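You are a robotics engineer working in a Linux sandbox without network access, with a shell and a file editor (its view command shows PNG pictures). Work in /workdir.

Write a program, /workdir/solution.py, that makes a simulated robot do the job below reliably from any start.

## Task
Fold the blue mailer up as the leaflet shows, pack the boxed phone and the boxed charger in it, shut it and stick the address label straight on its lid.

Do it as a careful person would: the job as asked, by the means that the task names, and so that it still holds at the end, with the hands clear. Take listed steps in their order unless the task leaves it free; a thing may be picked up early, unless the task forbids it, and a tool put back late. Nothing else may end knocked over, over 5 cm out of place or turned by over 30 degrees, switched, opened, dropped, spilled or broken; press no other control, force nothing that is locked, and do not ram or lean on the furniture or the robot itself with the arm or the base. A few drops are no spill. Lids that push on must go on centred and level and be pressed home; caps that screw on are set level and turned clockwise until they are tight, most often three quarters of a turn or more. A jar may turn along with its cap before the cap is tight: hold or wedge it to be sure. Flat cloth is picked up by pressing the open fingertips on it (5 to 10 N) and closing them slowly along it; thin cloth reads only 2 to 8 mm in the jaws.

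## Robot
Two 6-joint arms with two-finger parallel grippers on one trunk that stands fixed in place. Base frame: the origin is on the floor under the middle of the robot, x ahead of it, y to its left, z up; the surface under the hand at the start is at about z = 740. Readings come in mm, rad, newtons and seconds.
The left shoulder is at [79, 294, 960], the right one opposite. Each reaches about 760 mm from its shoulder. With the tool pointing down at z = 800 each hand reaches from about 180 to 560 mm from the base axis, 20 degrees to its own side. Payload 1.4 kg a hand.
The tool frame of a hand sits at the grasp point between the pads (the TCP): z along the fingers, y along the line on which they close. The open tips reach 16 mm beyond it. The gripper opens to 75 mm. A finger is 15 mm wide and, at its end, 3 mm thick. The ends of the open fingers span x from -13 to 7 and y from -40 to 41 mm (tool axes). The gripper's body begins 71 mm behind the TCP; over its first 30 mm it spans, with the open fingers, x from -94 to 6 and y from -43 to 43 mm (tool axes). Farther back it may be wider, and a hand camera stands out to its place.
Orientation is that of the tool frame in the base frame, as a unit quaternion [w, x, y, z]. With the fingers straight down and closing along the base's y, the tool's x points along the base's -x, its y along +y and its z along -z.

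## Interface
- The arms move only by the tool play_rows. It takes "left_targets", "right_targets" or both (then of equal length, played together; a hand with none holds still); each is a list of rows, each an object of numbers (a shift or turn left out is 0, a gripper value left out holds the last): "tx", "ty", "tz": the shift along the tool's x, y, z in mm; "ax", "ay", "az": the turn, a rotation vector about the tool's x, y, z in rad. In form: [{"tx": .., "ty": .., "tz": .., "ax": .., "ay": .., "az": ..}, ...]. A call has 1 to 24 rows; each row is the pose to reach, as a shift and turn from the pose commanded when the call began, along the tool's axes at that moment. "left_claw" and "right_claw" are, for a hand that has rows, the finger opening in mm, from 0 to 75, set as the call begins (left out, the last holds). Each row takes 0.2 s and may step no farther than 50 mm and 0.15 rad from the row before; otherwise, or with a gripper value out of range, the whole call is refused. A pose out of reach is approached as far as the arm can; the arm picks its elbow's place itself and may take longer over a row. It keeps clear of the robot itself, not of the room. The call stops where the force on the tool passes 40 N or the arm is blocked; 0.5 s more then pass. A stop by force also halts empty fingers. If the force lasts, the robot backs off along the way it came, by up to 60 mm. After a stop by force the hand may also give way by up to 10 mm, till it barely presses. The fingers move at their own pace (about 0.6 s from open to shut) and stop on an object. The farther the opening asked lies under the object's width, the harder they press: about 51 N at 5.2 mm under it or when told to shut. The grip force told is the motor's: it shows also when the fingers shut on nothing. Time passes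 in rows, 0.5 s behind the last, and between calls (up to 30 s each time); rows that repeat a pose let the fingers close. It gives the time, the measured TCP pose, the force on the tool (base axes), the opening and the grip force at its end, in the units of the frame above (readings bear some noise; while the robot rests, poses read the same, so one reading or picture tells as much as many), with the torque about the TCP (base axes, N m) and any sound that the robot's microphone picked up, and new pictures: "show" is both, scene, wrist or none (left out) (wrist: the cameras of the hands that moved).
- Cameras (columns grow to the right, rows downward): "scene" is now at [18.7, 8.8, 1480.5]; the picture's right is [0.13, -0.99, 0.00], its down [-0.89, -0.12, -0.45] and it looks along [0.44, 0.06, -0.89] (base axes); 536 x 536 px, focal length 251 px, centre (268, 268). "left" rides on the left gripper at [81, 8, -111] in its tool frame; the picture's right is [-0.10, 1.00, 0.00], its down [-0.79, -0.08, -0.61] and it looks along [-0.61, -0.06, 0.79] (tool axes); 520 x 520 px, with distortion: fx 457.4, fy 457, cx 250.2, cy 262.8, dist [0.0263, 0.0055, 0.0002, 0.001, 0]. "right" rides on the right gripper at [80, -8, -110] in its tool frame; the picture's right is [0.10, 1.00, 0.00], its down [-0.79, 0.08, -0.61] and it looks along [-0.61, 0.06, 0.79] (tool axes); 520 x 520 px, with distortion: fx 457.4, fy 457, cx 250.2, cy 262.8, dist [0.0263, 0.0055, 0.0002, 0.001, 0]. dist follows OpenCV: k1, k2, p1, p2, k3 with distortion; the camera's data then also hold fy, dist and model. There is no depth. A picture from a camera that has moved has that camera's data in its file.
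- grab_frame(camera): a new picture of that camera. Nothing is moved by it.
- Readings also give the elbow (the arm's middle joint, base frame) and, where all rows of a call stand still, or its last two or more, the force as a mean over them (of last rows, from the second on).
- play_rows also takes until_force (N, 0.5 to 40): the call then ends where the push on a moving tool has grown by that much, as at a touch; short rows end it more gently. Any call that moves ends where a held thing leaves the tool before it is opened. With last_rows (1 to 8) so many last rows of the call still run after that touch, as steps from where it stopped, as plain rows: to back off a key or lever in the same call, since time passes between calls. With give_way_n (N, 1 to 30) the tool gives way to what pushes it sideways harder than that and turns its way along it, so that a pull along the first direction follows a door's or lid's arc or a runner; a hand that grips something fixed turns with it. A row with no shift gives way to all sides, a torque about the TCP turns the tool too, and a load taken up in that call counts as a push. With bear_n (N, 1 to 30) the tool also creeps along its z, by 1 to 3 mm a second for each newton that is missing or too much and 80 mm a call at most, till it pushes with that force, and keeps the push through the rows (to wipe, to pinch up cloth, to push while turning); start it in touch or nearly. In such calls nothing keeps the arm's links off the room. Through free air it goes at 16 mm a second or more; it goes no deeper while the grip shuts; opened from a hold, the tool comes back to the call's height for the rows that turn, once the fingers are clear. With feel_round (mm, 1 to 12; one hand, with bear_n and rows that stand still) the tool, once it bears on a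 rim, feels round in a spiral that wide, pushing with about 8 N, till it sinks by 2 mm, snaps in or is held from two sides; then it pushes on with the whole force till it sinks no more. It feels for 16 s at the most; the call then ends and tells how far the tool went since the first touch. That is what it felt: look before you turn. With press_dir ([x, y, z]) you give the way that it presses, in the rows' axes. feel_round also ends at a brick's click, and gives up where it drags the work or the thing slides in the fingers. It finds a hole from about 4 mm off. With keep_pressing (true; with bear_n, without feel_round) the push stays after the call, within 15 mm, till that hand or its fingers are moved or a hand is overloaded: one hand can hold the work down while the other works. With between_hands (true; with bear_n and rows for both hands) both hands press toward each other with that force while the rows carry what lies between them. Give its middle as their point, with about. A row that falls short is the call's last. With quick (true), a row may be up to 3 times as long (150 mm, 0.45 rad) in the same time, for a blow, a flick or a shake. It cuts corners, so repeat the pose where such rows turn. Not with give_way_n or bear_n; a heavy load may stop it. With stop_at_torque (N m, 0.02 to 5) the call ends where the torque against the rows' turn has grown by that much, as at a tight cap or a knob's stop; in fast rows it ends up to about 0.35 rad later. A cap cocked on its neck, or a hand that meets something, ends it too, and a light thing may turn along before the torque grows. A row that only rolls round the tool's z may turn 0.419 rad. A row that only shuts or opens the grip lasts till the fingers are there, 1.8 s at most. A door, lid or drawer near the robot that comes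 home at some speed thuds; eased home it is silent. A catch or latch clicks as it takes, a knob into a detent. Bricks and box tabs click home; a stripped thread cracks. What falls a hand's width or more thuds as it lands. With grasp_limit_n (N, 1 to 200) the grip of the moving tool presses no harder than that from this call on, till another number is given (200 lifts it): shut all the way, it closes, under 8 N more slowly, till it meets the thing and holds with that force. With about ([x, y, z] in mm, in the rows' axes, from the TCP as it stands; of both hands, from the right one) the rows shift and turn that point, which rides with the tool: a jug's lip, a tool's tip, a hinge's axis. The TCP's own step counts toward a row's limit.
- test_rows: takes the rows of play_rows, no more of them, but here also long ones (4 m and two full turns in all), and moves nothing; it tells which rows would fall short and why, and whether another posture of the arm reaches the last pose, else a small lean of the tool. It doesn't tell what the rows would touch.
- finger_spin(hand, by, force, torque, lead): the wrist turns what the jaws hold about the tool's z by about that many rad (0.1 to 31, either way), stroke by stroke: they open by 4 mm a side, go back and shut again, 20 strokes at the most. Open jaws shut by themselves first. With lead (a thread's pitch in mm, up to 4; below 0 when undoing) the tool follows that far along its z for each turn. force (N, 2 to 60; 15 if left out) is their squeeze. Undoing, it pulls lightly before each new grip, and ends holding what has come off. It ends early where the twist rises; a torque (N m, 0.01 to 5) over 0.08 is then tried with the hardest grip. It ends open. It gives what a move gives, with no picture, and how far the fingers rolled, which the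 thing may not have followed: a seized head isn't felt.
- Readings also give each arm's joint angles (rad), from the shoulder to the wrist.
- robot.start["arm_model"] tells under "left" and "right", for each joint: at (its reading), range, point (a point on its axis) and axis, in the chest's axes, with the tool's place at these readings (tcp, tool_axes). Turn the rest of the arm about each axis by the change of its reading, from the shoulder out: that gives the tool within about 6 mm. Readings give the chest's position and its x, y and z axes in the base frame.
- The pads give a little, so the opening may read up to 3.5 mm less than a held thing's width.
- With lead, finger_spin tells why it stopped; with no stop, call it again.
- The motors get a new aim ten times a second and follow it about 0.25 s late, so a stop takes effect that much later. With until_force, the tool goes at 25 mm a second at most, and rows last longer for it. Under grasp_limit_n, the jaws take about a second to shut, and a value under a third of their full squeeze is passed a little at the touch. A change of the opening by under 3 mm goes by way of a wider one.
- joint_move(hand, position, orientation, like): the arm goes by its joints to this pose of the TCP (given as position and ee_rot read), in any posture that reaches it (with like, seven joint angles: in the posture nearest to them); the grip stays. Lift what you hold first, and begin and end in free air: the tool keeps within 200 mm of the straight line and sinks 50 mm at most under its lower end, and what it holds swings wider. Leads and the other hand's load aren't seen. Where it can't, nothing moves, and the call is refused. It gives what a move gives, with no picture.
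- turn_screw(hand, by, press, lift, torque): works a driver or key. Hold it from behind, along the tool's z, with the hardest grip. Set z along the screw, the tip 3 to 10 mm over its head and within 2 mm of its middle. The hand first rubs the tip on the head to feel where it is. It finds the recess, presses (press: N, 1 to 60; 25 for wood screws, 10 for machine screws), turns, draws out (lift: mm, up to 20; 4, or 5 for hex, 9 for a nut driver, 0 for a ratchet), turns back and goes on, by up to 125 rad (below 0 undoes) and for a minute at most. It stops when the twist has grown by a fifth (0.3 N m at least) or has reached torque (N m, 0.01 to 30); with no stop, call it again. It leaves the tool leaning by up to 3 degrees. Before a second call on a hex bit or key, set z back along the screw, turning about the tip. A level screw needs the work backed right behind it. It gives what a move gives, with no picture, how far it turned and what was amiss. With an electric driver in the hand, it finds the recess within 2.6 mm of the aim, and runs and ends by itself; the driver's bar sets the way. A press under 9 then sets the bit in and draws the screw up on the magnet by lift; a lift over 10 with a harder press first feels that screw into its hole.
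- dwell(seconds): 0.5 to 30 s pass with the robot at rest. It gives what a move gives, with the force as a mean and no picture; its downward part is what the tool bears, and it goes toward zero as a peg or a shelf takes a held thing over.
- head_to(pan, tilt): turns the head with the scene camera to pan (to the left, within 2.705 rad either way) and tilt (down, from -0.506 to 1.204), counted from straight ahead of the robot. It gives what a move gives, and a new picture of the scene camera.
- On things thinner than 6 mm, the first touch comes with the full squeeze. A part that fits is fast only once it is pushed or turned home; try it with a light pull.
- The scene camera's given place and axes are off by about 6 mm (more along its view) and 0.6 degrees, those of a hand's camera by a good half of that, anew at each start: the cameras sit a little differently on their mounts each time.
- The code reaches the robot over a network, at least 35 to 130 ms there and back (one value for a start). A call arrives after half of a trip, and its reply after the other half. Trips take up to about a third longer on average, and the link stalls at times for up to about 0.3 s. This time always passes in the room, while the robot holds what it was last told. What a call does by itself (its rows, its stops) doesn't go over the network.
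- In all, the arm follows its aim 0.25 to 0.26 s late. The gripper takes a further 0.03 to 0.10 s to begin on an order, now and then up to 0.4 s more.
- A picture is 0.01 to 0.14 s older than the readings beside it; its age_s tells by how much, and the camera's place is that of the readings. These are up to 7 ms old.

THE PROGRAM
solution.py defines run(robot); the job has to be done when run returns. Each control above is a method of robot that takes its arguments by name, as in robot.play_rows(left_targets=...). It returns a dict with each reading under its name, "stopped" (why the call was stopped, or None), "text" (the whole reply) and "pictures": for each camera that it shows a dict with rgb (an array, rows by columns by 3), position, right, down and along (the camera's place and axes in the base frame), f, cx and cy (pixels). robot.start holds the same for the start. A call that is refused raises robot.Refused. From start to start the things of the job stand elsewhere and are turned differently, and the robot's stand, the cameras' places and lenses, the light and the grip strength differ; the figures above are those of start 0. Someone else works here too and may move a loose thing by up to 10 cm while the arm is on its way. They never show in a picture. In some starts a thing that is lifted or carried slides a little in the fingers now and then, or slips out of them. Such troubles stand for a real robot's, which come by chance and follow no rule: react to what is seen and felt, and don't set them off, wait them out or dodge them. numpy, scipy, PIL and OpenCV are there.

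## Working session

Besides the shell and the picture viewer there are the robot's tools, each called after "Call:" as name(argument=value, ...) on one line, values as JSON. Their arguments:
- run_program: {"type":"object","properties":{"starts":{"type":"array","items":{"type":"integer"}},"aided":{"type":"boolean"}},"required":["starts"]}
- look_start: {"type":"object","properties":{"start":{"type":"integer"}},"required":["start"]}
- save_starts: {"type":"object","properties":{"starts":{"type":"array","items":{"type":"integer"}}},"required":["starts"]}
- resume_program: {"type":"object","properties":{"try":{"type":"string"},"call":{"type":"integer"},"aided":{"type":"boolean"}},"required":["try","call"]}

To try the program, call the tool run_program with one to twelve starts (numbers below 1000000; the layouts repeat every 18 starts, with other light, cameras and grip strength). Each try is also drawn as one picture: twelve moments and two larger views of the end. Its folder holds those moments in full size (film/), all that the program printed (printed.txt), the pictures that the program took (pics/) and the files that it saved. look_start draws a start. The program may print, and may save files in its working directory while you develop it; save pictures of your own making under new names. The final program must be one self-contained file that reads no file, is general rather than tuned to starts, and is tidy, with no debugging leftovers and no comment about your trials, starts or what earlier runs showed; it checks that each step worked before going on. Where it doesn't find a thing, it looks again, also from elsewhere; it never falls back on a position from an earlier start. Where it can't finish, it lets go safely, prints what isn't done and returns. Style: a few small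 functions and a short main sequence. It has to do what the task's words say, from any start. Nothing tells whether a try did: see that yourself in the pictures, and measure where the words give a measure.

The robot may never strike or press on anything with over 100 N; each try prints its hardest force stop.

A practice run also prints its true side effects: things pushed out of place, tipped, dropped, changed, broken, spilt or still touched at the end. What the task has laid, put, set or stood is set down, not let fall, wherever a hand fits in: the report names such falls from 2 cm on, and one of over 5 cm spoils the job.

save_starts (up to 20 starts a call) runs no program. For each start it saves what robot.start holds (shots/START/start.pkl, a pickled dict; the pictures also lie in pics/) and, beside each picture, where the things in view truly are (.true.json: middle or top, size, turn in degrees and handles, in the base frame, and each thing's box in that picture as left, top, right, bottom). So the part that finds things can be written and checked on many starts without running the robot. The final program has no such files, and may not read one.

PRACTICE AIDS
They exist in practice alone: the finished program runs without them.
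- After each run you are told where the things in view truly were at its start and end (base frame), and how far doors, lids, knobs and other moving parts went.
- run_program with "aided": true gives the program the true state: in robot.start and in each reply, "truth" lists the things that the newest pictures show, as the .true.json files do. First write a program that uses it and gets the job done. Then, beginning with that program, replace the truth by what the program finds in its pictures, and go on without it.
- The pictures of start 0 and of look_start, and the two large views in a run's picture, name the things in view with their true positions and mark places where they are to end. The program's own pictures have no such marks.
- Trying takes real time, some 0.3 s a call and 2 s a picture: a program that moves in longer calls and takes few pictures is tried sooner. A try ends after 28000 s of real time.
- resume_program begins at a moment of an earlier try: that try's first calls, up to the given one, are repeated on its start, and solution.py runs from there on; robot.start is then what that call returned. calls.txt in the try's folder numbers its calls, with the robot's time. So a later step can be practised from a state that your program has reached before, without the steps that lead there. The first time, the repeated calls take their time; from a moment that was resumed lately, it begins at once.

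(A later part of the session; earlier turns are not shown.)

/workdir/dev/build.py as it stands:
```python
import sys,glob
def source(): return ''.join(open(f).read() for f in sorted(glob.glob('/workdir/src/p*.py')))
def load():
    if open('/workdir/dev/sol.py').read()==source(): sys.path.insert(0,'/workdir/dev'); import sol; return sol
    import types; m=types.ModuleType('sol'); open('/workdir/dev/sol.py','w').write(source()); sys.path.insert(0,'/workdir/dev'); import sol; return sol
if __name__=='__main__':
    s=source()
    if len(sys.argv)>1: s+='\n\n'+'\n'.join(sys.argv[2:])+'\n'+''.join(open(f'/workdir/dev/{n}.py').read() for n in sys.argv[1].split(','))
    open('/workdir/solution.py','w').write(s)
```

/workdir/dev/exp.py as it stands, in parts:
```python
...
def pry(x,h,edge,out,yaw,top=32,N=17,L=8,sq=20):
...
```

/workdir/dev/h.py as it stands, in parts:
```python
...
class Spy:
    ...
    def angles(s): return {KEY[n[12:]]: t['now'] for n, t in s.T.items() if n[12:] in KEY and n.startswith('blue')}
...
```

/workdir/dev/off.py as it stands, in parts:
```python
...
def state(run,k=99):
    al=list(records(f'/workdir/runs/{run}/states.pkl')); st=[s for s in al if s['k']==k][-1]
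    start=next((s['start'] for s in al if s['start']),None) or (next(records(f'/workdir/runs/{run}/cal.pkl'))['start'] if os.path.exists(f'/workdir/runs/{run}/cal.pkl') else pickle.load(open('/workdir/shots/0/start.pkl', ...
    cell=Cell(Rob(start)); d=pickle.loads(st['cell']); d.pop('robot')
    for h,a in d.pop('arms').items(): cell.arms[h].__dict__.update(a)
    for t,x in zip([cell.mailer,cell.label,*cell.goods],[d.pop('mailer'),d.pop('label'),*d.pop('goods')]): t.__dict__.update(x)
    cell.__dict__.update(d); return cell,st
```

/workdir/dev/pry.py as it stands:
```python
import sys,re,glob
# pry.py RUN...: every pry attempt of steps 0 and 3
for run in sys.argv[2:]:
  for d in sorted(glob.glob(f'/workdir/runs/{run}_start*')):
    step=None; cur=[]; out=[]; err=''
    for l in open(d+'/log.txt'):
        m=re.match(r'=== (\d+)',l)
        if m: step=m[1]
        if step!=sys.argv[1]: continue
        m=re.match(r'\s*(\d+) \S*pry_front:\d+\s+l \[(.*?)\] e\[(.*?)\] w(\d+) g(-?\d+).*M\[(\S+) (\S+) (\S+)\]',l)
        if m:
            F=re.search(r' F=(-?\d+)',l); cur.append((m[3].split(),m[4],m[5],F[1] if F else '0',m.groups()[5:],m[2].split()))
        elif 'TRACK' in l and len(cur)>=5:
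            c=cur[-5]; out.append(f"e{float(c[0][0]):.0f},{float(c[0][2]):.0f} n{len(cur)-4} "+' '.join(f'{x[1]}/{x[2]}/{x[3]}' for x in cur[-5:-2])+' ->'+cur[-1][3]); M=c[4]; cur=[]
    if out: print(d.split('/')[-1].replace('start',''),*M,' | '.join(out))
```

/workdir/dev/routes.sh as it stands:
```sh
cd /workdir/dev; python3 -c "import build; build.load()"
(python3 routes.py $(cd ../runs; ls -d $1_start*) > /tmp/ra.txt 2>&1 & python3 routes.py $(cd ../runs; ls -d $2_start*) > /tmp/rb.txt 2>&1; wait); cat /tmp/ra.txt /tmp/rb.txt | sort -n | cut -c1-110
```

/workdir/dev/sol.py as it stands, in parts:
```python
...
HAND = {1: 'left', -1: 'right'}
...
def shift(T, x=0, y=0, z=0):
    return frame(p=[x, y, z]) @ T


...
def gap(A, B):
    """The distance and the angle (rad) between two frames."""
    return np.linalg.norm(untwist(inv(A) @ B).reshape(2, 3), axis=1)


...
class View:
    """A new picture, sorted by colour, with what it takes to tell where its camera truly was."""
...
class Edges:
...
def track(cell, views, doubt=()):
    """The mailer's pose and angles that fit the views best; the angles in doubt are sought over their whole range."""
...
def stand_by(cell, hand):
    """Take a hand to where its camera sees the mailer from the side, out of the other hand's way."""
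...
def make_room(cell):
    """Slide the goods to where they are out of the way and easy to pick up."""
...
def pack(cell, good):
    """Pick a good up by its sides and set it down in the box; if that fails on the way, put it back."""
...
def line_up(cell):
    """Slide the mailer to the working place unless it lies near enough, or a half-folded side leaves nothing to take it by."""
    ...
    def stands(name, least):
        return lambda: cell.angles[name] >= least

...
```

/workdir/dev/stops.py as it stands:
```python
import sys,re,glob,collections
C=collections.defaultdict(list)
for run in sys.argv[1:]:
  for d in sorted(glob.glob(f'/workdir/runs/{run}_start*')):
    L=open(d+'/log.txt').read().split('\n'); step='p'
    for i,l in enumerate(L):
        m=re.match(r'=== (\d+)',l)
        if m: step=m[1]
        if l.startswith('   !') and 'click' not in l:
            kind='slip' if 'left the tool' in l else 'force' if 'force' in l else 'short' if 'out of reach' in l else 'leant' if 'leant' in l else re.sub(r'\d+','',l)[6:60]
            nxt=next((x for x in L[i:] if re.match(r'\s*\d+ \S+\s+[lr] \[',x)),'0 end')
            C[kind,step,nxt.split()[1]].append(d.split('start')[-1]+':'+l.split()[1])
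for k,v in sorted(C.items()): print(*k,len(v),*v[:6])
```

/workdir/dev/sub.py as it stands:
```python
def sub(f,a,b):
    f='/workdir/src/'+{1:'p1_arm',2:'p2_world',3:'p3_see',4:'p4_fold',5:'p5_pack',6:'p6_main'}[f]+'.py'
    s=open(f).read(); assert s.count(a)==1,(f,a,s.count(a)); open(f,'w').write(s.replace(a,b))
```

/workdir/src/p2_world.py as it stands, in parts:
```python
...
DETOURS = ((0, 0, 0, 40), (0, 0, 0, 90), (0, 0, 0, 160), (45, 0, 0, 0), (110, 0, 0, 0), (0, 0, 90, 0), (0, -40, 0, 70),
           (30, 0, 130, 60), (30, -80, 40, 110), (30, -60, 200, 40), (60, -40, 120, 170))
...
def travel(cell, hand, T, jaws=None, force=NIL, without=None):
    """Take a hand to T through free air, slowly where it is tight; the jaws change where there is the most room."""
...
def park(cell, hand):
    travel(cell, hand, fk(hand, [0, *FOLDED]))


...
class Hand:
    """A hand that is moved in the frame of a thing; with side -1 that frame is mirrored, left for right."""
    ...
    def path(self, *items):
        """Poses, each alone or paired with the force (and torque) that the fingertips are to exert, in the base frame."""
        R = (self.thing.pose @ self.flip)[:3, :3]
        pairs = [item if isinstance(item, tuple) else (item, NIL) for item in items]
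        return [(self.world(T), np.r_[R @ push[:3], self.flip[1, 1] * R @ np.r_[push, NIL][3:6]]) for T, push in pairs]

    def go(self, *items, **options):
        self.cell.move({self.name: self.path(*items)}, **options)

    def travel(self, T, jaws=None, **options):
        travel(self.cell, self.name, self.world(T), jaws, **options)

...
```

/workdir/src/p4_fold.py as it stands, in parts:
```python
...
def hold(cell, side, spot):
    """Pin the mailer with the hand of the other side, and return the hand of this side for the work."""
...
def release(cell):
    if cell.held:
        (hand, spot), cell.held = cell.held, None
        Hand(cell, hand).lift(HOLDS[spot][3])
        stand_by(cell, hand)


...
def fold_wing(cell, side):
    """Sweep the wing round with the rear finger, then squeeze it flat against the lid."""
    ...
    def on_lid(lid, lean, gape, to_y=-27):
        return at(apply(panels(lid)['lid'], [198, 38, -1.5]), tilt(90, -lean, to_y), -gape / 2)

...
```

```bash
cd /workdir; cat > /tmp/e.py <<'EOF'
import sys,re
sys.path.insert(0,'/workdir/dev')
from sub import sub
sub(4,"""    hold(cell, -1, 'wall')
    hand, start = Hand(cell, 'right'), np.clip(cell.angles['lid'] + cell.angles['back'] - 90, 0, 50)
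    hand.travel(on_lid(start - 24, 10, 0, -30), 0)
    hand.go(hand.goal, settle=True)
""","""    for side in (1, -1):
        if cell.angles['wing', side] < 81 and cell.angles['lid'] < 15:
            fold_wing(cell, side)
            stand_by(cell, HAND[side])
    hold(cell, -1, 'wall')
    hand, start = Hand(cell, 'right'), np.clip(cell.angles['lid'] + cell.angles['back'] - 90, 0, 50)
    hand.travel(shift(on_lid(start - 24, 10, 0, -30), 6, 0, 75), 0)
    hand.go(on_lid(start - 24, 10, 0, -30), step=15, settle=True)
""")
sub(6,"""    for _ in range(tries):
        if not done():
            try:
                line_up(cell)
""","""    for attempt in range(tries):
        if not done():
            try:
                if attempt:
                    release(cell)
                line_up(cell)
""")
sub(6,"""    yield 'shut the lid', partial(shut_lid, cell), {'lid': 91, 'tuck': 88, 'back': 90}, stands('lid', 84)""",
"""    yield 'shut the lid', partial(shut_lid, cell), {'lid': 91, 'tuck': 88, 'back': 90, ('wing', 1): 89, ('wing', -1): 89}, stands('lid', 84)""")
sub(3,"""    \"\"\"Whether somebody has moved the mailer while a hand was on its way; if so, its new pose is noted.\"\"\"
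    pose = track(cell, [View(cell, 'scene'), View(cell, hand)])[0]
    moved = gap(pose, cell.mailer.pose) @ [1, 100] > 10
""","""    \"\"\"Whether somebody has moved the mailer while a hand was on its way; each alarm makes the next one harder to raise.\"\"\"
    pose = track(cell, [View(cell, 'scene'), View(cell, hand)])[0]
    moved = gap(pose, cell.mailer.pose) @ [1, 100] > 10 + cell.leeway
    cell.leeway = cell.leeway + 6 if moved else max(cell.leeway - 2, 0)
""")
sub(2,"self.scene_error, self.held, self.seated = np.zeros(6), None, set()","self.scene_error, self.held, self.seated, self.leeway = np.zeros(6), None, set(), 0")
sub(5,"""    make_room(cell)
    hand, balls""","""    make_room(cell)
    park(cell, 'left')
    hand, balls""")
sub(3,"""            if name in doubt and name not in fixed + ['tuck'] * ('lid' in doubt):
""","""            hidden = name[0] == 'wing' and angles['lid'] > 20
            if name in doubt and not hidden and name not in fixed + ['tuck'] * ('lid' in doubt):
""")
EOF
python3 /tmp/e.py; cat dev/ttrack.py | head -30; grep -h "=== 16" runs/10[01]_start*/log.txt | grep -o " [lr]w=[0-9]*" | tr -d '\n'; echo; cd dev; cat > /tmp/w.py <<'EOF'
import sys; sys.path.insert(0,'/workdir/dev')
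from off import *
for d in sorted(glob.glob('/workdir/runs/10[01]_start*')+glob.glob('/workdir/runs/09[89]_start*')):
    try: c,_=state(d.split('/')[-1],16); print(round(c.angles['wing',1]),round(c.angles['wing',-1]),end='; ')
    except IndexError: pass
EOF
python3 /tmp/w.py
```

```text
"""ttrack.py RUN.. : replay the tracker on dumped looks (prior = truth disturbed), error statistics"""
from off import *
from multiprocessing import Pool
def one(run):
    start=[s['start'] for s in records(f'/workdir/runs/{run}/states.pkl') if s['start']]
    start=start[0] if start else next(records(f'/workdir/runs/{run}/cal.pkl'))['start']; out=[]; rng=np.random.default_rng(0)
    for d in records(f'/workdir/runs/{run}/looks.pkl'):
        if d['TM'] is None or d['n']<int(os.environ.get('FROM',0)) or (not d['doubt'] and not os.environ.get('ALL')): continue
        c=Cell(Rob(start)); c.mailer.pose=d['pose']; TA={**c.angles,**d['TA']}
        doubt=list(d['doubt']); c.seated={s for s in(1,-1) if TA['top',s]>70 and TA['outer',s]>88}
        c.angles={k:(d['angles'][k] if k in doubt else v+rng.normal()*2 if abs(v)>2 else 0) for k,v in TA.items()}
        if doubt and len(c.seated)==2 and 'back' not in doubt: doubt.append('back'); c.angles['back']=85 if doubt[0]=='tuck' else 89
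        for s in c.seated: c.angles.update({(n,s):a for n,a in SEATED.items()})
        t=time.process_time(); P,A=track(c,[revive(v,start) for v in d['views']],doubt)
        out.append((run,d['n'],*(P-d['TM'])[:2,3],heading(P)-heading(d['TM']),{k:(A[k],TA[k]) for k in A if (k in doubt or abs(A[k]-TA[k])>5) and not(k[0] in SEATED and k[1] in c.seated)},time.process_time()-t))
    return out
if __name__=='__main__':
    runs=[os.path.basename(p) for a in sys.argv[1:] for p in sorted(glob.glob(f'/workdir/runs/{a}*'))]
    R=sum(Pool(2).map(one,runs,1),[]); E={}
    for r in R:
        for k,(a,t) in r[5].items(): E.setdefault(k[0] if isinstance(k,tuple) else k,[]).append(a-t)
        bad={k:f'{a:.0f}/{t:.0f}' for k,(a,t) in r[5].items() if abs(a-t)>float(os.environ.get('L',9)) and t>-5}
        if bad or np.hypot(*r[2:4])>5: print(r[0][4:],r[1],np.array(r[2:5]),str(bad).replace("'",""))
    print('pose rms',np.sqrt((np.array([r[2:5] for r in R])**2).mean(0)),'time',np.mean([r[6] for r in R]))
    for k,e in E.items(): print(k,len(e),f'median {np.median(e):.1f} p80 {np.percentile(np.abs(e),80):.1f} max {np.abs(e).max():.0f}')
 rw=92 lw=92 rw=87 lw=87 rw=92 lw=92 rw=88 lw=88 rw=87 lw=89 lw=88 rw=89 rw=88 lw=88 lw=88 rw=88 rw=88 lw=88 rw=89 lw=89 rw=89 lw=89 rw=88 lw=89 rw=92 lw=92 lw=87 rw=88 rw=88 lw=89 rw=92 lw=92 rw=89 lw=90 lw=86 rw=88 rw=89 lw=88 rw=92 lw=92
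92 96; 91 92; 90 92; 89 93; 88 92; 88 93; 88 91; 92 94; 88 92; 87 90; 92 96; 89 91; 85 91; 92 96; 89 90; 92 94; 87 90; 87 92; 86 91; 83 90; 86 92; 87 92; 88 92; 89 93; 89 90; 94 96; 86 90; 86 93; 92 95; 89 93; 85 92; 88 91; 92 96; 
```

```bash
cd /workdir
K=4,11,16 bash dev/routes.sh 100 101; rm -rf /tmp/src_102; cp -r src /tmp/src_102; python3 dev/build.py h
```

```text
(no output)
```

Call:
run_program(starts=[163,164,166,168,169,170,171,172,174,176,177,185], aided=true)

```text
start 163: the program ran to its end; ended at 1512 s after 798 calls; force stops 0; side effects: none; picture: runs/102_start163/film.png
truly, at the start (base frame, mm): blue mailer middle [463.0, 248.0, 741.0], turned -98.0 degrees; boxed phone middle [478.0, -124.0, 749.0], turned -39.0 degrees; blue mailer inside top [467.0, 248.0, 743.0], turned -98.0 degrees; boxed charger middle [563.0, 17.0, 750.0], turned 147.0 degrees; address label middle [390.0, 582.0, 815.0], turned -79.0 degrees; blue mailer front wall middle [381.0, 259.0, 741.0], turned to 0.0 degrees (shut 90.0, open 0.0); blue mailer left front ear middle [398.0, 371.0, 741.0], turned to -0.0 degrees (shut 90.0, open 0.0); blue mailer right front ear middle [367.0, 148.0, 741.0], turned to -0.0 degrees (shut 90.0, open 0.0); blue mailer right inner wall middle [437.0, 56.0, 741.0], turned to -0.0 degrees (shut 90.0, open 0.0); blue mailer right wall top middle [441.0, 90.0, 741.0], turned to -0.0 degrees (shut 90.0, open 0.0); blue mailer right outer wall middle [446.0, 124.0, 741.0], turned to -0.0 degrees (shut 90.0, open 0.0); blue mailer left outer wall middle [480.0, 372.0, 741.0], turned to 0.0 degrees (shut 90.0, open 0.0); blue mailer left wall top middle [485.0, 407.0, 741.0], turned to -0.0 degrees (shut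 90.0, open 0.0); blue mailer left inner wall middle [490.0, 440.0, 742.0], turned to -0.0 degrees (shut 90.0, open 0.0); blue mailer right back ear middle [529.0, 126.0, 741.0], turned to 0.0 degrees (shut 90.0, open 0.0); label feeder middle [432.0, 590.0, 777.0], turned -79.0 degrees
truly, at the end (base frame, mm): blue mailer middle [360.0, 57.0, 741.0], turned -112.0 degrees; address label middle [352.0, 37.0, 805.0], turned -111.0 degrees; blue mailer left wall top middle [393.0, 141.0, 805.0], turned to 86.5 degrees (shut 90.0, open 0.0); blue mailer left front ear middle [363.0, 153.0, 774.0], turned to 89.5 degrees (shut 90.0, open 0.0); blue mailer left lid wing middle [392.0, 133.0, 779.0], turned to 89.1 degrees (shut 90.0, open 0.0); blue mailer left outer wall middle [394.0, 144.0, 773.0], turned to 89.6 degrees (shut 90.0, open 0.0); blue mailer left inner wall middle [392.0, 137.0, 774.0], turned to 92.8 degrees (shut 90.0, open 0.0); blue mailer front wall middle [309.0, 77.0, 772.0], turned to 83.1 degrees (shut 90.0, open 0.0); blue mailer tuck flap middle [314.0, 75.0, 772.0], turned to 88.0 degrees (shut 90.0, open 0.0); blue mailer lid middle [360.0, 57.0, 802.0], turned to 91.4 degrees (shut 90.0, open 0.0); blue mailer right wall top middle [327.0, -27.0, 805.0], turned to 82.3 degrees (shut 90.0, open 0.0); blue mailer right outer wall middle [326.0, -30.0, 773.0], turned to 89.6 degrees (shut 90.0, open 0.0); blue mailer right inner wall middle [328.0, -23.0, 775.0], turned to 97.0 degrees (shut 90.0, open 0.0); blue mailer right front ear middle [297.0, -15.0, 774.0], turned to 89.4 degrees (shut 90.0, open 0.0); blue mailer back wall middle [407.0, 38.0, 773.0], turned to 91.2 degrees (shut 90.0, open 0.0); label feeder middle [432.0, 590.0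, 777.0], turned -79.0 degrees
truly, parts that move: blue mailer front wall turns from 90 (shut) to 0 (open) degrees: 0 at the start, 0 to 147.7 on the way, 83.1 at the end; blue mailer left front ear turns from 90 (shut) to 0 (open) degrees: -0 at the start, -23.2 to 171.8 on the way, 89.5 at the end; blue mailer right front ear turns from 90 (shut) to 0 (open) degrees: -0 at the start, -23.2 to 172 on the way, 89.4 at the end; blue mailer right inner wall turns from 90 (shut) to 0 (open) degrees: -0 at the start, -0.1 to 109.4 on the way, 97 at the end; blue mailer right wall top turns from 90 (shut) to 0 (open) degrees: -0 at the start, -1.5 to 89.2 on the way, 82.3 at the end; blue mailer right outer wall turns from 90 (shut) to 0 (open) degrees: -0 at the start, -0.8 to 92 on the way, 89.6 at the end; blue mailer left outer wall turns from 90 (shut) to 0 (open) degrees: 0 at the start, 0 to 91.7 on the way, 89.6 at the end; blue mailer left wall top turns from 90 (shut) to 0 (open) degrees: -0 at the start, -0.8 to 90.8 on the way, 86.5 at the end
END 798 M[360 57 -21.4] F=83 lfe=90 rfe=89 ri=97 rt=82 ro=90 lo=90 lt=86 li=93 rbe=90 B=91 rw=89 lbe=90 Lid=91 Tk=88 lw=89

start 164: the program ran to its end; ended at 1480 s after 780 calls; force stops 2, the hardest at 40 N; side effects: none; picture: runs/102_start164/film.png
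truly, at the start (base frame, mm): blue mailer middle [428.0, 134.0, 742.0], turned -73.0 degrees; boxed phone middle [393.0, -251.0, 749.0], turned -35.0 degrees; blue mailer inside top [431.0, 135.0, 743.0], turned -73.0 degrees; boxed charger middle [574.0, -226.0, 750.0], turned -20.0 degrees; address label middle [444.0, 425.0, 815.0], turned -80.0 degrees; blue mailer left front ear middle [317.0, 218.0, 741.0], turned to -0.0 degrees (shut 90.0, open 0.0); blue mailer left outer wall middle [392.0, 253.0, 742.0], turned to -0.0 degrees (shut 90.0, open 0.0); blue mailer left wall top middle [382.0, 287.0, 742.0], turned to -0.0 degrees (shut 90.0, open 0.0); blue mailer front wall middle [348.0, 110.0, 741.0], turned to 0.0 degrees (shut 90.0, open 0.0); blue mailer left inner wall middle [372.0, 319.0, 742.0], turned to -0.0 degrees (shut 90.0, open 0.0); blue mailer left back ear middle [474.0, 265.0, 742.0], turned to 0.0 degrees (shut 90.0, open 0.0); blue mailer right front ear middle [382.0, 3.0, 741.0], turned to -0.0 degrees (shut 90.0, open 0.0); blue mailer back wall middle [507.0, 157.0, 742.0], turned to -0.0 degrees (shut 90.0, open 0.0); blue mailer right outer wall middle [463.0, 14.0, 742.0], turned to 0.0 degrees (shut 90.0, open 0.0); blue mailer right wall top middle [473.0, -20.0, 742.0], turned to -0.0 degrees (shut 90.0, open 0.0); blue mailer left lid wing middle [555.0, 281.0, 742.0], turned to 0.0 degrees (shut 90.0, open 0.0)
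truly, at the end (base frame, mm): blue mailer middle [364.0, 32.0, 741.0], turned -94.0 degrees; address label middle [368.0, 10.0, 804.0], turned -94.0 degrees; blue mailer left wall top middle [371.0, 122.0, 805.0], turned to 87.9 degrees (shut 90.0, open 0.0); blue mailer left front ear middle [338.0, 124.0, 774.0], turned to 89.4 degrees (shut 90.0, open 0.0); blue mailer left outer wall middle [371.0, 125.0, 773.0], turned to 89.6 degrees (shut 90.0, open 0.0); blue mailer left lid wing middle [371.0, 114.0, 779.0], turned to 89.1 degrees (shut 90.0, open 0.0); blue mailer left inner wall middle [370.0, 118.0, 774.0], turned to 91.4 degrees (shut 90.0, open 0.0); blue mailer right wall top middle [357.0, -58.0, 805.0], turned to 82.0 degrees (shut 90.0, open 0.0); blue mailer right front ear middle [325.0, -55.0, 774.0], turned to 89.4 degrees (shut 90.0, open 0.0); blue mailer right outer wall middle [357.0, -61.0, 773.0], turned to 89.6 degrees (shut 90.0, open 0.0); blue mailer lid middle [364.0, 32.0, 802.0], turned to 91.4 degrees (shut 90.0, open 0.0); blue mailer right inner wall middle [357.0, -54.0, 775.0], turned to 97.3 degrees (shut 90.0, open 0.0); blue mailer right lid wing middle [359.0, -50.0, 779.0], turned to 89.1 degrees (shut 90.0, open 0.0); blue mailer front wall middle [309.0, 36.0, 772.0], turned to 83.3 degrees (shut 90.0, open 0.0); blue mailer tuck flap middle [315.0, 36.0, 772.0], turned to 88.0 degrees (shut 90.0, open 0.0); label feeder middle [487.0, 433.0, 777.0], turned -80.0 degrees
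truly, parts that move: blue mailer left front ear turns from 90 (shut) to 0 (open) degrees: -0 at the start, -23.9 to 172 on the way, 89.4 at the end; blue mailer left outer wall turns from 90 (shut) to 0 (open) degrees: -0 at the start, -0.1 to 91.7 on the way, 89.6 at the end; blue mailer left wall top turns from 90 (shut) to 0 (open) degrees: -0 at the start, -0.6 to 92.2 on the way, 87.9 at the end; blue mailer front wall turns from 90 (shut) to 0 (open) degrees: 0 at the start, 0 to 148.1 on the way, 83.3 at the end; blue mailer left inner wall turns from 90 (shut) to 0 (open) degrees: -0 at the start, -0 to 109.4 on the way, 91.4 at the end; blue mailer left back ear turns from 90 (shut) to 0 (open) degrees: 0 at the start, -27.6 to 172 on the way, 89.5 at the end; blue mailer right front ear turns from 90 (shut) to 0 (open) degrees: -0 at the start, -23.9 to 172 on the way, 89.4 at the end; blue mailer back wall turns from 90 (shut) to 0 (open) degrees: -0 at the start, -0.3 to 148.8 on the way, 91.2 at the end
END 780 M[364 32 -4.3] lfe=89 lo=90 lt=88 F=83 li=91 lbe=90 rfe=89 B=91 ro=90 rt=82 lw=89 ri=97 rbe=90 Lid=91 rw=89 Tk=88

start 166: the program ran to its end; ended at 994 s after 530 calls; force stops 0; side effects: none; picture: runs/102_start166/film.png
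truly, at the start (base frame, mm): blue mailer middle [440.0, -14.0, 741.0], turned -105.0 degrees; boxed phone middle [364.0, -302.0, 749.0], turned 64.0 degrees; blue mailer inside top [444.0, -15.0, 743.0], turned -105.0 degrees; boxed charger middle [546.0, -330.0, 750.0], turned -28.0 degrees; address label middle [462.0, 419.0, 815.0], turned -104.0 degrees; blue mailer left front ear middle [391.0, 116.0, 741.0], turned to -0.0 degrees (shut 90.0, open 0.0); blue mailer front wall middle [360.0, 8.0, 741.0], turned to 0.0 degrees (shut 90.0, open 0.0); blue mailer left outer wall middle [473.0, 107.0, 741.0], turned to -0.0 degrees (shut 90.0, open 0.0); blue mailer left wall top middle [482.0, 140.0, 741.0], turned to -0.0 degrees (shut 90.0, open 0.0); blue mailer left inner wall middle [491.0, 173.0, 741.0], turned to -0.0 degrees (shut 90.0, open 0.0); blue mailer right front ear middle [331.0, -101.0, 741.0], turned to -0.0 degrees (shut 90.0, open 0.0); blue mailer left back ear middle [548.0, 73.0, 741.0], turned to 0.0 degrees (shut 90.0, open 0.0); blue mailer back wall middle [520.0, -36.0, 741.0], turned to -0.0 degrees (shut 90.0, open 0.0); blue mailer right outer wall middle [407.0, -134.0, 741.0], turned to -0.0 degrees (shut 90.0, open 0.0); blue mailer right wall top middle [397.0, -168.0, 741.0], turned to -0.0 degrees (shut 90.0, open 0.0); blue mailer right back ear middle [489.0, -144.0, 741.0], turned to 0.0 degrees (shut 90.0, open 0.0)
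truly, at the end (base frame, mm): blue mailer middle [378.0, 35.0, 741.0], turned -96.0 degrees; boxed phone middle [357.0, -398.0, 749.0], turned 67.0 degrees; blue mailer inside top [382.0, 35.0, 743.0], turned -96.0 degrees; boxed charger middle [513.0, -299.0, 750.0], turned -29.0 degrees; address label middle [462.0, 419.0, 815.0], turned -104.0 degrees; blue mailer right lid wing middle [429.0, -75.0, 854.0], turned to 11.9 degrees (shut 90.0, open 0.0); blue mailer left lid wing middle [454.0, 133.0, 853.0], turned to 0.0 degrees (shut 90.0, open 0.0); blue mailer tuck flap middle [455.0, 27.0, 930.0], turned to -1.4 degrees (shut 90.0, open 0.0); blue mailer right back ear middle [402.0, -58.0, 774.0], turned to 90.0 degrees (shut 90.0, open 0.0); blue mailer lid middle [444.0, 29.0, 854.0], turned to -0.6 degrees (shut 90.0, open 0.0); blue mailer left back ear middle [447.0, 141.0, 771.0], turned to -8.3 degrees (shut 90.0, open 0.0); blue mailer left front ear middle [354.0, 129.0, 774.0], turned to 87.5 degrees (shut 90.0, open 0.0); blue mailer left inner wall middle [397.0, 228.0, 742.0], turned to 0.0 degrees (shut 90.0, open 0.0); blue mailer right inner wall middle [360.0, -158.0, 742.0], turned to 0.1 degrees (shut 90.0, open 0.0); blue mailer right front ear middle [336.0, -52.0, 774.0], turned to 89.1 degrees (shut 90.0, open 0.0); blue mailer left wall top middle [394.0, 194.0, 742.0], turned to 0.0 degrees (shut 90.0, open 0.0)
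truly, parts that move: blue mailer left front ear turns from 90 (shut) to 0 (open) degrees: -0 at the start, -18.7 to 170 on the way, 87.5 at the end; blue mailer front wall turns from 90 (shut) to 0 (open) degrees: 0 at the start, 0 to 144.6 on the way, 82.1 at the end; blue mailer left outer wall turns from 90 (shut) to 0 (open) degrees: -0 at the start, -0 to 0.8 on the way, 0 at the end; blue mailer left wall top turns from 90 (shut) to 0 (open) degrees: -0 at the start, -0.1 to 0.1 on the way, 0 at the end; blue mailer left inner wall turns from 90 (shut) to 0 (open) degrees: -0 at the start, -0.1 to 0.1 on the way, 0 at the end; blue mailer right front ear turns from 90 (shut) to 0 (open) degrees: -0 at the start, -18.7 to 172 on the way, 89.1 at the end; blue mailer left back ear turns from 90 (shut) to 0 (open) degrees: 0 at the start, -28.4 to 0 on the way, -8.3 at the end; blue mailer back wall turns from 90 (shut) to 0 (open) degrees: -0 at the start, -0.5 to 149.1 on the way, 82.9 at the end
fold the left back ear FAILED Trouble('it does not work') 530 M[378 35 -6.0] lfe=88 F=82 rfe=89 lbe=-8 B=83 rbe=90 rw=12

start 168: the program ran to its end; ended at 1555 s after 816 calls; force stops 0; side effects: none; picture: runs/102_start168/film.png
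truly, at the start (base frame, mm): blue mailer middle [364.0, 65.0, 741.0], turned -57.0 degrees; boxed phone middle [240.0, -214.0, 749.0], turned -38.0 degrees; blue mailer inside top [367.0, 67.0, 743.0], turned -57.0 degrees; boxed charger middle [351.0, -260.0, 750.0], turned 174.0 degrees; address label middle [397.0, 407.0, 815.0], turned -68.0 degrees; blue mailer left outer wall middle [296.0, 169.0, 741.0], turned to -0.0 degrees (shut 90.0, open 0.0); blue mailer left wall top middle [277.0, 199.0, 741.0], turned to -0.0 degrees (shut 90.0, open 0.0); blue mailer left inner wall middle [258.0, 227.0, 741.0], turned to -0.0 degrees (shut 90.0, open 0.0); blue mailer left front ear middle [234.0, 114.0, 741.0], turned to -0.0 degrees (shut 90.0, open 0.0); blue mailer left back ear middle [371.0, 203.0, 741.0], turned to 0.0 degrees (shut 90.0, open 0.0); blue mailer right front ear middle [357.0, -74.0, 741.0], turned to -0.0 degrees (shut 90.0, open 0.0); blue mailer front wall middle [295.0, 19.0, 741.0], turned to 0.0 degrees (shut 90.0, open 0.0); blue mailer back wall middle [434.0, 110.0, 741.0], turned to -0.0 degrees (shut 90.0, open 0.0); blue mailer left lid wing middle [444.0, 242.0, 741.0], turned to 0.0 degrees (shut 90.0, open 0.0); blue mailer right outer wall middle [432.0, -40.0, 741.0], turned to -0.0 degrees (shut 90.0, open 0.0); blue mailer lid middle [502.0, 154.0, 741.0], turned to -0.0 degrees (shut 90.0, open 0.0)
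truly, at the end (base frame, mm): blue mailer middle [361.0, 64.0, 741.0], turned -91.0 degrees; address label middle [364.0, 45.0, 805.0], turned -91.0 degrees; blue mailer left wall top middle [363.0, 155.0, 805.0], turned to 83.2 degrees (shut 90.0, open 0.0); blue mailer left front ear middle [330.0, 155.0, 774.0], turned to 89.4 degrees (shut 90.0, open 0.0); blue mailer left outer wall middle [363.0, 158.0, 773.0], turned to 89.6 degrees (shut 90.0, open 0.0); blue mailer left lid wing middle [364.0, 147.0, 779.0], turned to 89.1 degrees (shut 90.0, open 0.0); blue mailer left inner wall middle [363.0, 151.0, 775.0], turned to 96.1 degrees (shut 90.0, open 0.0); label feeder middle [437.0, 423.0, 777.0], turned -68.0 degrees; blue mailer lid middle [361.0, 64.0, 802.0], turned to 91.4 degrees (shut 90.0, open 0.0); blue mailer front wall middle [305.0, 66.0, 772.0], turned to 82.8 degrees (shut 90.0, open 0.0); blue mailer tuck flap middle [312.0, 65.0, 772.0], turned to 88.0 degrees (shut 90.0, open 0.0); blue mailer right wall top middle [359.0, -26.0, 805.0], turned to 85.1 degrees (shut 90.0, open 0.0); blue mailer right front ear middle [326.0, -25.0, 774.0], turned to 89.6 degrees (shut 90.0, open 0.0); blue mailer back wall middle [412.0, 63.0, 773.0], turned to 91.2 degrees (shut 90.0, open 0.0); blue mailer right outer wall middle [359.0, -29.0, 773.0], turned to 89.6 degrees (shut 90.0, open 0.0); blue mailer right inner wall middle [359.0, -22.0, 774.0], turned to 94.2 degrees (shut 90.0, open 0.0)
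truly, parts that move: blue mailer left outer wall turns from 90 (shut) to 0 (open) degrees: -0 at the start, -0 to 91.9 on the way, 89.6 at the end; blue mailer left wall top turns from 90 (shut) to 0 (open) degrees: -0 at the start, -1.6 to 90.1 on the way, 83.2 at the end; blue mailer left inner wall turns from 90 (shut) to 0 (open) degrees: -0 at the start, -0 to 108.1 on the way, 96.1 at the end; blue mailer left front ear turns from 90 (shut) to 0 (open) degrees: -0 at the start, -22.7 to 172 on the way, 89.4 at the end; blue mailer left back ear turns from 90 (shut) to 0 (open) degrees: 0 at the start, -26.2 to 172 on the way, 89.5 at the end; blue mailer right front ear turns from 90 (shut) to 0 (open) degrees: -0 at the start, -22.7 to 172 on the way, 89.6 at the end; blue mailer front wall turns from 90 (shut) to 0 (open) degrees: 0 at the start, 0 to 147.5 on the way, 82.8 at the end; blue mailer back wall turns from 90 (shut) to 0 (open) degrees: -0 at the start, -0.6 to 147.7 on the way, 91.2 at the end
END 816 M[361 64 -1.2] lo=90 lt=83 li=96 lfe=89 lbe=90 rfe=90 F=83 B=91 lw=89 ro=90 Lid=91 rt=85 ri=94 rbe=90 rw=89 Tk=88

start 169: the program ran to its end; ended at 1412 s after 739 calls; force stops 0; side effects: none; picture: runs/102_start169/film.png
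truly, at the start (base frame, mm): blue mailer middle [420.0, 10.0, 741.0], turned -79.0 degrees; boxed phone middle [402.0, -365.0, 749.0], turned 33.0 degrees; blue mailer inside top [424.0, 11.0, 743.0], turned -79.0 degrees; boxed charger middle [501.0, -314.0, 750.0], turned -18.0 degrees; address label middle [353.0, 388.0, 815.0], turned -109.0 degrees; blue mailer left front ear middle [320.0, 106.0, 741.0], turned to -0.0 degrees (shut 90.0, open 0.0); blue mailer left outer wall middle [398.0, 133.0, 741.0], turned to -0.0 degrees (shut 90.0, open 0.0); blue mailer left wall top middle [391.0, 167.0, 741.0], turned to -0.0 degrees (shut 90.0, open 0.0); blue mailer front wall middle [339.0, -5.0, 741.0], turned to 0.0 degrees (shut 90.0, open 0.0); blue mailer left inner wall middle [385.0, 200.0, 741.0], turned to -0.0 degrees (shut 90.0, open 0.0); blue mailer left back ear middle [480.0, 136.0, 741.0], turned to 0.0 degrees (shut 90.0, open 0.0); blue mailer right front ear middle [361.0, -116.0, 741.0], turned to -0.0 degrees (shut 90.0, open 0.0); blue mailer right inner wall middle [456.0, -181.0, 741.0], turned to -0.0 degrees (shut 90.0, open 0.0); blue mailer right wall top middle [450.0, -147.0, 741.0], turned to -0.0 degrees (shut 90.0, open 0.0); blue mailer back wall middle [502.0, 25.0, 741.0], turned to -0.0 degrees (shut 90.0, open 0.0); blue mailer right outer wall middle [443.0, -113.0, 741.0], turned to -0.0 degrees (shut 90.0, open 0.0)
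truly, at the end (base frame, mm): blue mailer middle [377.0, 10.0, 741.0], turned -115.0 degrees; address label middle [368.0, -6.0, 804.0], turned -115.0 degrees; label feeder middle [393.0, 373.0, 777.0], turned -109.0 degrees; blue mailer right wall top middle [339.0, -72.0, 805.0], turned to 89.7 degrees (shut 90.0, open 0.0); blue mailer left wall top middle [414.0, 92.0, 805.0], turned to 89.4 degrees (shut 90.0, open 0.0); blue mailer left front ear middle [385.0, 105.0, 774.0], turned to 89.4 degrees (shut 90.0, open 0.0); blue mailer right outer wall middle [338.0, -75.0, 773.0], turned to 89.6 degrees (shut 90.0, open 0.0); blue mailer right lid wing middle [344.0, -66.0, 779.0], turned to 89.1 degrees (shut 90.0, open 0.0); blue mailer right front ear middle [310.0, -59.0, 774.0], turned to 89.4 degrees (shut 90.0, open 0.0); blue mailer right inner wall middle [341.0, -69.0, 774.0], turned to 89.6 degrees (shut 90.0, open 0.0); blue mailer left outer wall middle [416.0, 95.0, 773.0], turned to 89.6 degrees (shut 90.0, open 0.0); blue mailer left lid wing middle [412.0, 84.0, 779.0], turned to 89.1 degrees (shut 90.0, open 0.0); blue mailer left inner wall middle [413.0, 88.0, 774.0], turned to 90.0 degrees (shut 90.0, open 0.0); blue mailer front wall middle [327.0, 33.0, 773.0], turned to 83.5 degrees (shut 90.0, open 0.0); blue mailer tuck flap middle [332.0, 30.0, 772.0], turned to 88.0 degrees (shut 90.0, open 0.0); blue mailer lid middle [377.0, 10.0, 802.0], turned to 91.4 degrees (shut 90.0, open 0.0)
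truly, parts that move: blue mailer left front ear turns from 90 (shut) to 0 (open) degrees: -0 at the start, -24.9 to 172 on the way, 89.4 at the end; blue mailer left outer wall turns from 90 (shut) to 0 (open) degrees: -0 at the start, -0 to 91.6 on the way, 89.6 at the end; blue mailer left wall top turns from 90 (shut) to 0 (open) degrees: -0 at the start, -0.6 to 92.3 on the way, 89.4 at the end; blue mailer front wall turns from 90 (shut) to 0 (open) degrees: 0 at the start, 0 to 148.5 on the way, 83.5 at the end; blue mailer left inner wall turns from 90 (shut) to 0 (open) degrees: -0 at the start, -0 to 109.4 on the way, 90 at the end; blue mailer left back ear turns from 90 (shut) to 0 (open) degrees: 0 at the start, -28.3 to 170.9 on the way, 89.5 at the end; blue mailer right front ear turns from 90 (shut) to 0 (open) degrees: -0 at the start, -24.9 to 172 on the way, 89.4 at the end; blue mailer right inner wall turns from 90 (shut) to 0 (open) degrees: -0 at the start, -0.1 to 108.8 on the way, 89.6 at the end
END 739 M[377 10 -24.7] lfe=89 lo=90 lt=89 F=84 li=90 lbe=90 rfe=89 ri=90 rt=90 B=91 ro=90 rbe=90 rw=89 lw=89 Lid=91 Tk=88

start 170: the program ran to its end; ended at 1502 s after 827 calls; force stops 0; side effects: none; picture: runs/102_start170/film.png
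truly, at the start (base frame, mm): blue mailer middle [440.0, 92.0, 741.0], turned -70.0 degrees; boxed phone middle [627.0, -104.0, 749.0], turned -108.0 degrees; blue mailer inside top [443.0, 93.0, 743.0], turned -70.0 degrees; boxed charger middle [430.0, -237.0, 750.0], turned 1.0 degrees; address label middle [416.0, 495.0, 815.0], turned -69.0 degrees; blue mailer left wall top middle [385.0, 242.0, 741.0], turned to 0.0 degrees (shut 90.0, open 0.0); blue mailer left outer wall middle [397.0, 209.0, 741.0], turned to 0.0 degrees (shut 90.0, open 0.0); blue mailer left inner wall middle [373.0, 274.0, 741.0], turned to 0.0 degrees (shut 90.0, open 0.0); blue mailer left front ear middle [324.0, 169.0, 741.0], turned to -0.0 degrees (shut 90.0, open 0.0); blue mailer right front ear middle [402.0, -42.0, 742.0], turned to -0.0 degrees (shut 90.0, open 0.0); blue mailer left back ear middle [478.0, 225.0, 741.0], turned to 0.0 degrees (shut 90.0, open 0.0); blue mailer front wall middle [362.0, 63.0, 742.0], turned to 0.0 degrees (shut 90.0, open 0.0); blue mailer right wall top middle [494.0, -59.0, 742.0], turned to -0.0 degrees (shut 90.0, open 0.0); blue mailer right outer wall middle [482.0, -26.0, 742.0], turned to -0.0 degrees (shut 90.0, open 0.0); blue mailer right inner wall middle [506.0, -90.0, 742.0], turned to -0.0 degrees (shut 90.0, open 0.0); blue mailer back wall middle [518.0, 120.0, 741.0], turned to 0.0 degrees (shut 90.0, open 0.0)
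truly, at the end (base frame, mm): blue mailer middle [360.0, 28.0, 741.0], turned -93.0 degrees; address label middle [360.0, 7.0, 804.0], turned -95.0 degrees; blue mailer left wall top middle [365.0, 119.0, 804.0], turned to 92.3 degrees (shut 90.0, open 0.0); blue mailer left front ear middle [333.0, 120.0, 774.0], turned to 89.4 degrees (shut 90.0, open 0.0); blue mailer left outer wall middle [365.0, 122.0, 773.0], turned to 89.6 degrees (shut 90.0, open 0.0); blue mailer left lid wing middle [366.0, 111.0, 779.0], turned to 89.0 degrees (shut 90.0, open 0.0); blue mailer left inner wall middle [364.0, 115.0, 774.0], turned to 87.0 degrees (shut 90.0, open 0.0); blue mailer right wall top middle [355.0, -62.0, 805.0], turned to 79.1 degrees (shut 90.0, open 0.0); blue mailer right front ear middle [323.0, -60.0, 774.0], turned to 89.4 degrees (shut 90.0, open 0.0); blue mailer right outer wall middle [354.0, -65.0, 773.0], turned to 89.7 degrees (shut 90.0, open 0.0); blue mailer right inner wall middle [355.0, -58.0, 775.0], turned to 100.1 degrees (shut 90.0, open 0.0); blue mailer right lid wing middle [357.0, -54.0, 779.0], turned to 89.1 degrees (shut 90.0, open 0.0); blue mailer lid middle [360.0, 28.0, 802.0], turned to 91.4 degrees (shut 90.0, open 0.0); blue mailer front wall middle [305.0, 31.0, 773.0], turned to 84.2 degrees (shut 90.0, open 0.0); blue mailer tuck flap middle [311.0, 31.0, 772.0], turned to 88.1 degrees (shut 90.0, open 0.0); label feeder middle [456.0, 510.0, 777.0], turned -69.0 degrees
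truly, parts that move: blue mailer left wall top turns from 90 (shut) to 0 (open) degrees: 0 at the start, -1.7 to 92.4 on the way, 92.3 at the end; blue mailer left outer wall turns from 90 (shut) to 0 (open) degrees: 0 at the start, 0 to 91.7 on the way, 89.6 at the end; blue mailer left inner wall turns from 90 (shut) to 0 (open) degrees: 0 at the start, -0.1 to 108.2 on the way, 87 at the end; blue mailer left front ear turns from 90 (shut) to 0 (open) degrees: -0 at the start, -21.1 to 172 on the way, 89.4 at the end; blue mailer right front ear turns from 90 (shut) to 0 (open) degrees: -0 at the start, -21.1 to 171.1 on the way, 89.4 at the end; blue mailer left back ear turns from 90 (shut) to 0 (open) degrees: 0 at the start, -27.7 to 172 on the way, 89.4 at the end; blue mailer front wall turns from 90 (shut) to 0 (open) degrees: 0 at the start, 0 to 146.9 on the way, 84.2 at the end; blue mailer right wall top turns from 90 (shut) to 0 (open) degrees: -0 at the start, -0.8 to 86.8 on the way, 79.1 at the end
END 827 M[360 28 -3.3] lt=92 lo=90 li=87 lfe=89 rfe=89 lbe=89 F=84 rt=79 ro=90 ri=100 B=91 rbe=90 rw=89 lw=89 Lid=91 Tk=88

start 171: the program ran to its end; ended at 1411 s after 758 calls; force stops 0; side effects: none; picture: runs/102_start171/film.png
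truly, at the start (base frame, mm): blue mailer middle [317.0, 37.0, 741.0], turned -120.0 degrees; boxed phone middle [257.0, -281.0, 749.0], turned -20.0 degrees; blue mailer inside top [320.0, 35.0, 743.0], turned -120.0 degrees; boxed charger middle [465.0, -353.0, 750.0], turned 142.0 degrees; address label middle [405.0, 331.0, 815.0], turned -70.0 degrees; blue mailer right lid wing middle [406.0, -136.0, 741.0], turned to 0.0 degrees (shut 90.0, open 0.0); blue mailer front wall middle [245.0, 79.0, 741.0], turned to 0.0 degrees (shut 90.0, open 0.0); blue mailer right back ear middle [330.0, -101.0, 741.0], turned to 0.0 degrees (shut 90.0, open 0.0); blue mailer left front ear middle [303.0, 176.0, 741.0], turned to -0.0 degrees (shut 90.0, open 0.0); blue mailer left outer wall middle [379.0, 145.0, 741.0], turned to -0.0 degrees (shut 90.0, open 0.0); blue mailer left wall top middle [397.0, 175.0, 741.0], turned to -0.0 degrees (shut 90.0, open 0.0); blue mailer back wall middle [388.0, -5.0, 741.0], turned to -0.0 degrees (shut 90.0, open 0.0); blue mailer right wall top middle [236.0, -101.0, 741.0], turned to -0.0 degrees (shut 90.0, open 0.0); blue mailer left back ear middle [444.0, 93.0, 741.0], turned to 0.0 degrees (shut 90.0, open 0.0); blue mailer right inner wall middle [219.0, -130.0, 741.0], turned to -0.0 degrees (shut 90.0, open 0.0); blue mailer right outer wall middle [254.0, -71.0, 741.0], turned to -0.0 degrees (shut 90.0, open 0.0)
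truly, at the end (base frame, mm): blue mailer middle [378.0, 22.0, 741.0], turned -88.0 degrees; address label middle [378.0, 1.0, 804.0], turned -89.0 degrees; blue mailer left wall top middle [375.0, 112.0, 805.0], turned to 83.3 degrees (shut 90.0, open 0.0); label feeder middle [446.0, 346.0, 777.0], turned -70.0 degrees; blue mailer left front ear middle [342.0, 111.0, 774.0], turned to 89.4 degrees (shut 90.0, open 0.0); blue mailer left outer wall middle [375.0, 116.0, 773.0], turned to 89.6 degrees (shut 90.0, open 0.0); blue mailer left lid wing middle [377.0, 104.0, 779.0], turned to 89.1 degrees (shut 90.0, open 0.0); blue mailer left inner wall middle [375.0, 108.0, 775.0], turned to 96.0 degrees (shut 90.0, open 0.0); blue mailer right wall top middle [381.0, -68.0, 805.0], turned to 86.2 degrees (shut 90.0, open 0.0); blue mailer right front ear middle [348.0, -69.0, 774.0], turned to 89.5 degrees (shut 90.0, open 0.0); blue mailer right outer wall middle [381.0, -71.0, 773.0], turned to 89.6 degrees (shut 90.0, open 0.0); blue mailer right lid wing middle [382.0, -60.0, 779.0], turned to 89.1 degrees (shut 90.0, open 0.0); blue mailer right inner wall middle [381.0, -64.0, 774.0], turned to 93.1 degrees (shut 90.0, open 0.0); blue mailer lid middle [378.0, 22.0, 802.0], turned to 91.4 degrees (shut 90.0, open 0.0); blue mailer front wall middle [323.0, 20.0, 772.0], turned to 83.0 degrees (shut 90.0, open 0.0); blue mailer tuck flap middle [329.0, 21.0, 772.0], turned to 88.0 degrees (shut 90.0, open 0.0)
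truly, parts that move: blue mailer right lid wing turns from 90 (shut) to 0 (open) degrees: 0 at the start, 0 to 172 on the way, 89.1 at the end; blue mailer front wall turns from 90 (shut) to 0 (open) degrees: 0 at the start, 0 to 148.3 on the way, 83 at the end; blue mailer right back ear turns from 90 (shut) to 0 (open) degrees: 0 at the start, -26.9 to 172 on the way, 89.5 at the end; blue mailer left front ear turns from 90 (shut) to 0 (open) degrees: -0 at the start, -24.5 to 172 on the way, 89.4 at the end; blue mailer left outer wall turns from 90 (shut) to 0 (open) degrees: -0 at the start, -0 to 91.9 on the way, 89.6 at the end; blue mailer left wall top turns from 90 (shut) to 0 (open) degrees: -0 at the start, -0.7 to 88.7 on the way, 83.3 at the end; blue mailer back wall turns from 90 (shut) to 0 (open) degrees: -0 at the start, -0.3 to 148.2 on the way, 91.2 at the end; blue mailer right wall top turns from 90 (shut) to 0 (open) degrees: -0 at the start, -1.8 to 89 on the way, 86.2 at the end
END 758 M[378 22 1.9] rw=89 F=83 rbe=90 lfe=89 lo=90 lt=83 B=91 rt=86 lbe=90 ri=93 ro=90 Lid=91 Tk=88 rfe=90 lw=89 li=96

start 172: the program ran to its end; ended at 1469 s after 780 calls; force stops 0; side effects: none; picture: runs/102_start172/film.png
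truly, at the start (base frame, mm): blue mailer middle [416.0, 26.0, 741.0], turned -72.0 degrees; boxed phone middle [413.0, -379.0, 749.0], turned -5.0 degrees; blue mailer inside top [420.0, 27.0, 743.0], turned -72.0 degrees; boxed charger middle [514.0, -248.0, 750.0], turned -82.0 degrees; address label middle [425.0, 374.0, 815.0], turned -102.0 degrees; blue mailer left front ear middle [303.0, 107.0, 741.0], turned to -0.0 degrees (shut 90.0, open 0.0); blue mailer left outer wall middle [377.0, 144.0, 741.0], turned to -0.0 degrees (shut 90.0, open 0.0); blue mailer right front ear middle [374.0, -107.0, 741.0], turned to -0.0 degrees (shut 90.0, open 0.0); blue mailer left wall top middle [366.0, 177.0, 741.0], turned to -0.0 degrees (shut 90.0, open 0.0); blue mailer front wall middle [337.0, 0.0, 741.0], turned to 0.0 degrees (shut 90.0, open 0.0); blue mailer left inner wall middle [355.0, 210.0, 741.0], turned to -0.0 degrees (shut 90.0, open 0.0); blue mailer right inner wall middle [477.0, -158.0, 741.0], turned to -0.0 degrees (shut 90.0, open 0.0); blue mailer right wall top middle [466.0, -126.0, 741.0], turned to -0.0 degrees (shut 90.0, open 0.0); blue mailer right outer wall middle [455.0, -93.0, 741.0], turned to -0.0 degrees (shut 90.0, open 0.0); blue mailer left back ear middle [458.0, 158.0, 741.0], turned to 0.0 degrees (shut 90.0, open 0.0); blue mailer back wall middle [495.0, 52.0, 741.0], turned to -0.0 degrees (shut 90.0, open 0.0)
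truly, at the end (base frame, mm): blue mailer middle [377.0, 19.0, 741.0], turned -88.0 degrees; boxed phone middle [373.0, 16.0, 752.0], turned 2.0 degrees; address label middle [379.0, 1.0, 805.0], turned -87.0 degrees; blue mailer left wall top middle [373.0, 109.0, 804.0], turned to 91.1 degrees (shut 90.0, open 0.0); blue mailer left front ear middle [341.0, 107.0, 774.0], turned to 89.4 degrees (shut 90.0, open 0.0); blue mailer left outer wall middle [373.0, 112.0, 773.0], turned to 89.6 degrees (shut 90.0, open 0.0); blue mailer right wall top middle [381.0, -72.0, 805.0], turned to 82.8 degrees (shut 90.0, open 0.0); label feeder middle [467.0, 365.0, 777.0], turned -102.0 degrees; blue mailer left lid wing middle [375.0, 100.0, 779.0], turned to 92.2 degrees (shut 90.0, open 0.0); blue mailer left inner wall middle [374.0, 105.0, 774.0], turned to 88.3 degrees (shut 90.0, open 0.0); blue mailer right front ear middle [349.0, -73.0, 774.0], turned to 89.4 degrees (shut 90.0, open 0.0); blue mailer right outer wall middle [381.0, -75.0, 773.0], turned to 89.6 degrees (shut 90.0, open 0.0); blue mailer right inner wall middle [381.0, -68.0, 775.0], turned to 96.5 degrees (shut 90.0, open 0.0); blue mailer right lid wing middle [382.0, -62.0, 779.0], turned to 92.7 degrees (shut 90.0, open 0.0); blue mailer lid middle [377.0, 19.0, 802.0], turned to 91.4 degrees (shut 90.0, open 0.0); blue mailer front wall middle [322.0, 16.0, 773.0], turned to 83.9 degrees (shut 90.0, open 0.0)
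truly, parts that move: blue mailer left front ear turns from 90 (shut) to 0 (open) degrees: -0 at the start, -23.4 to 172 on the way, 89.4 at the end; blue mailer left outer wall turns from 90 (shut) to 0 (open) degrees: -0 at the start, -0 to 91.9 on the way, 89.6 at the end; blue mailer right front ear turns from 90 (shut) to 0 (open) degrees: -0 at the start, -23.4 to 172 on the way, 89.4 at the end; blue mailer left wall top turns from 90 (shut) to 0 (open) degrees: -0 at the start, -1.7 to 91.2 on the way, 91.1 at the end; blue mailer front wall turns from 90 (shut) to 0 (open) degrees: 0 at the start, 0 to 147.8 on the way, 83.9 at the end; blue mailer left inner wall turns from 90 (shut) to 0 (open) degrees: -0 at the start, -0.2 to 109.3 on the way, 88.3 at the end; blue mailer right inner wall turns from 90 (shut) to 0 (open) degrees: -0 at the start, -0.1 to 106.5 on the way, 96.5 at the end; blue mailer right wall top turns from 90 (shut) to 0 (open) degrees: -0 at the start, -1.5 to 90.2 on the way, 82.8 at the end
END 780 M[377 19 2.5] lfe=89 lo=90 rfe=89 lt=91 F=84 li=88 ri=96 rt=83 ro=90 lbe=90 B=91 rbe=90 rw=93 Lid=91 lw=92 Tk=88

start 174: the program ran to its end; ended at 1417 s after 765 calls; force stops 0; side effects: none; picture: runs/102_start174/film.png
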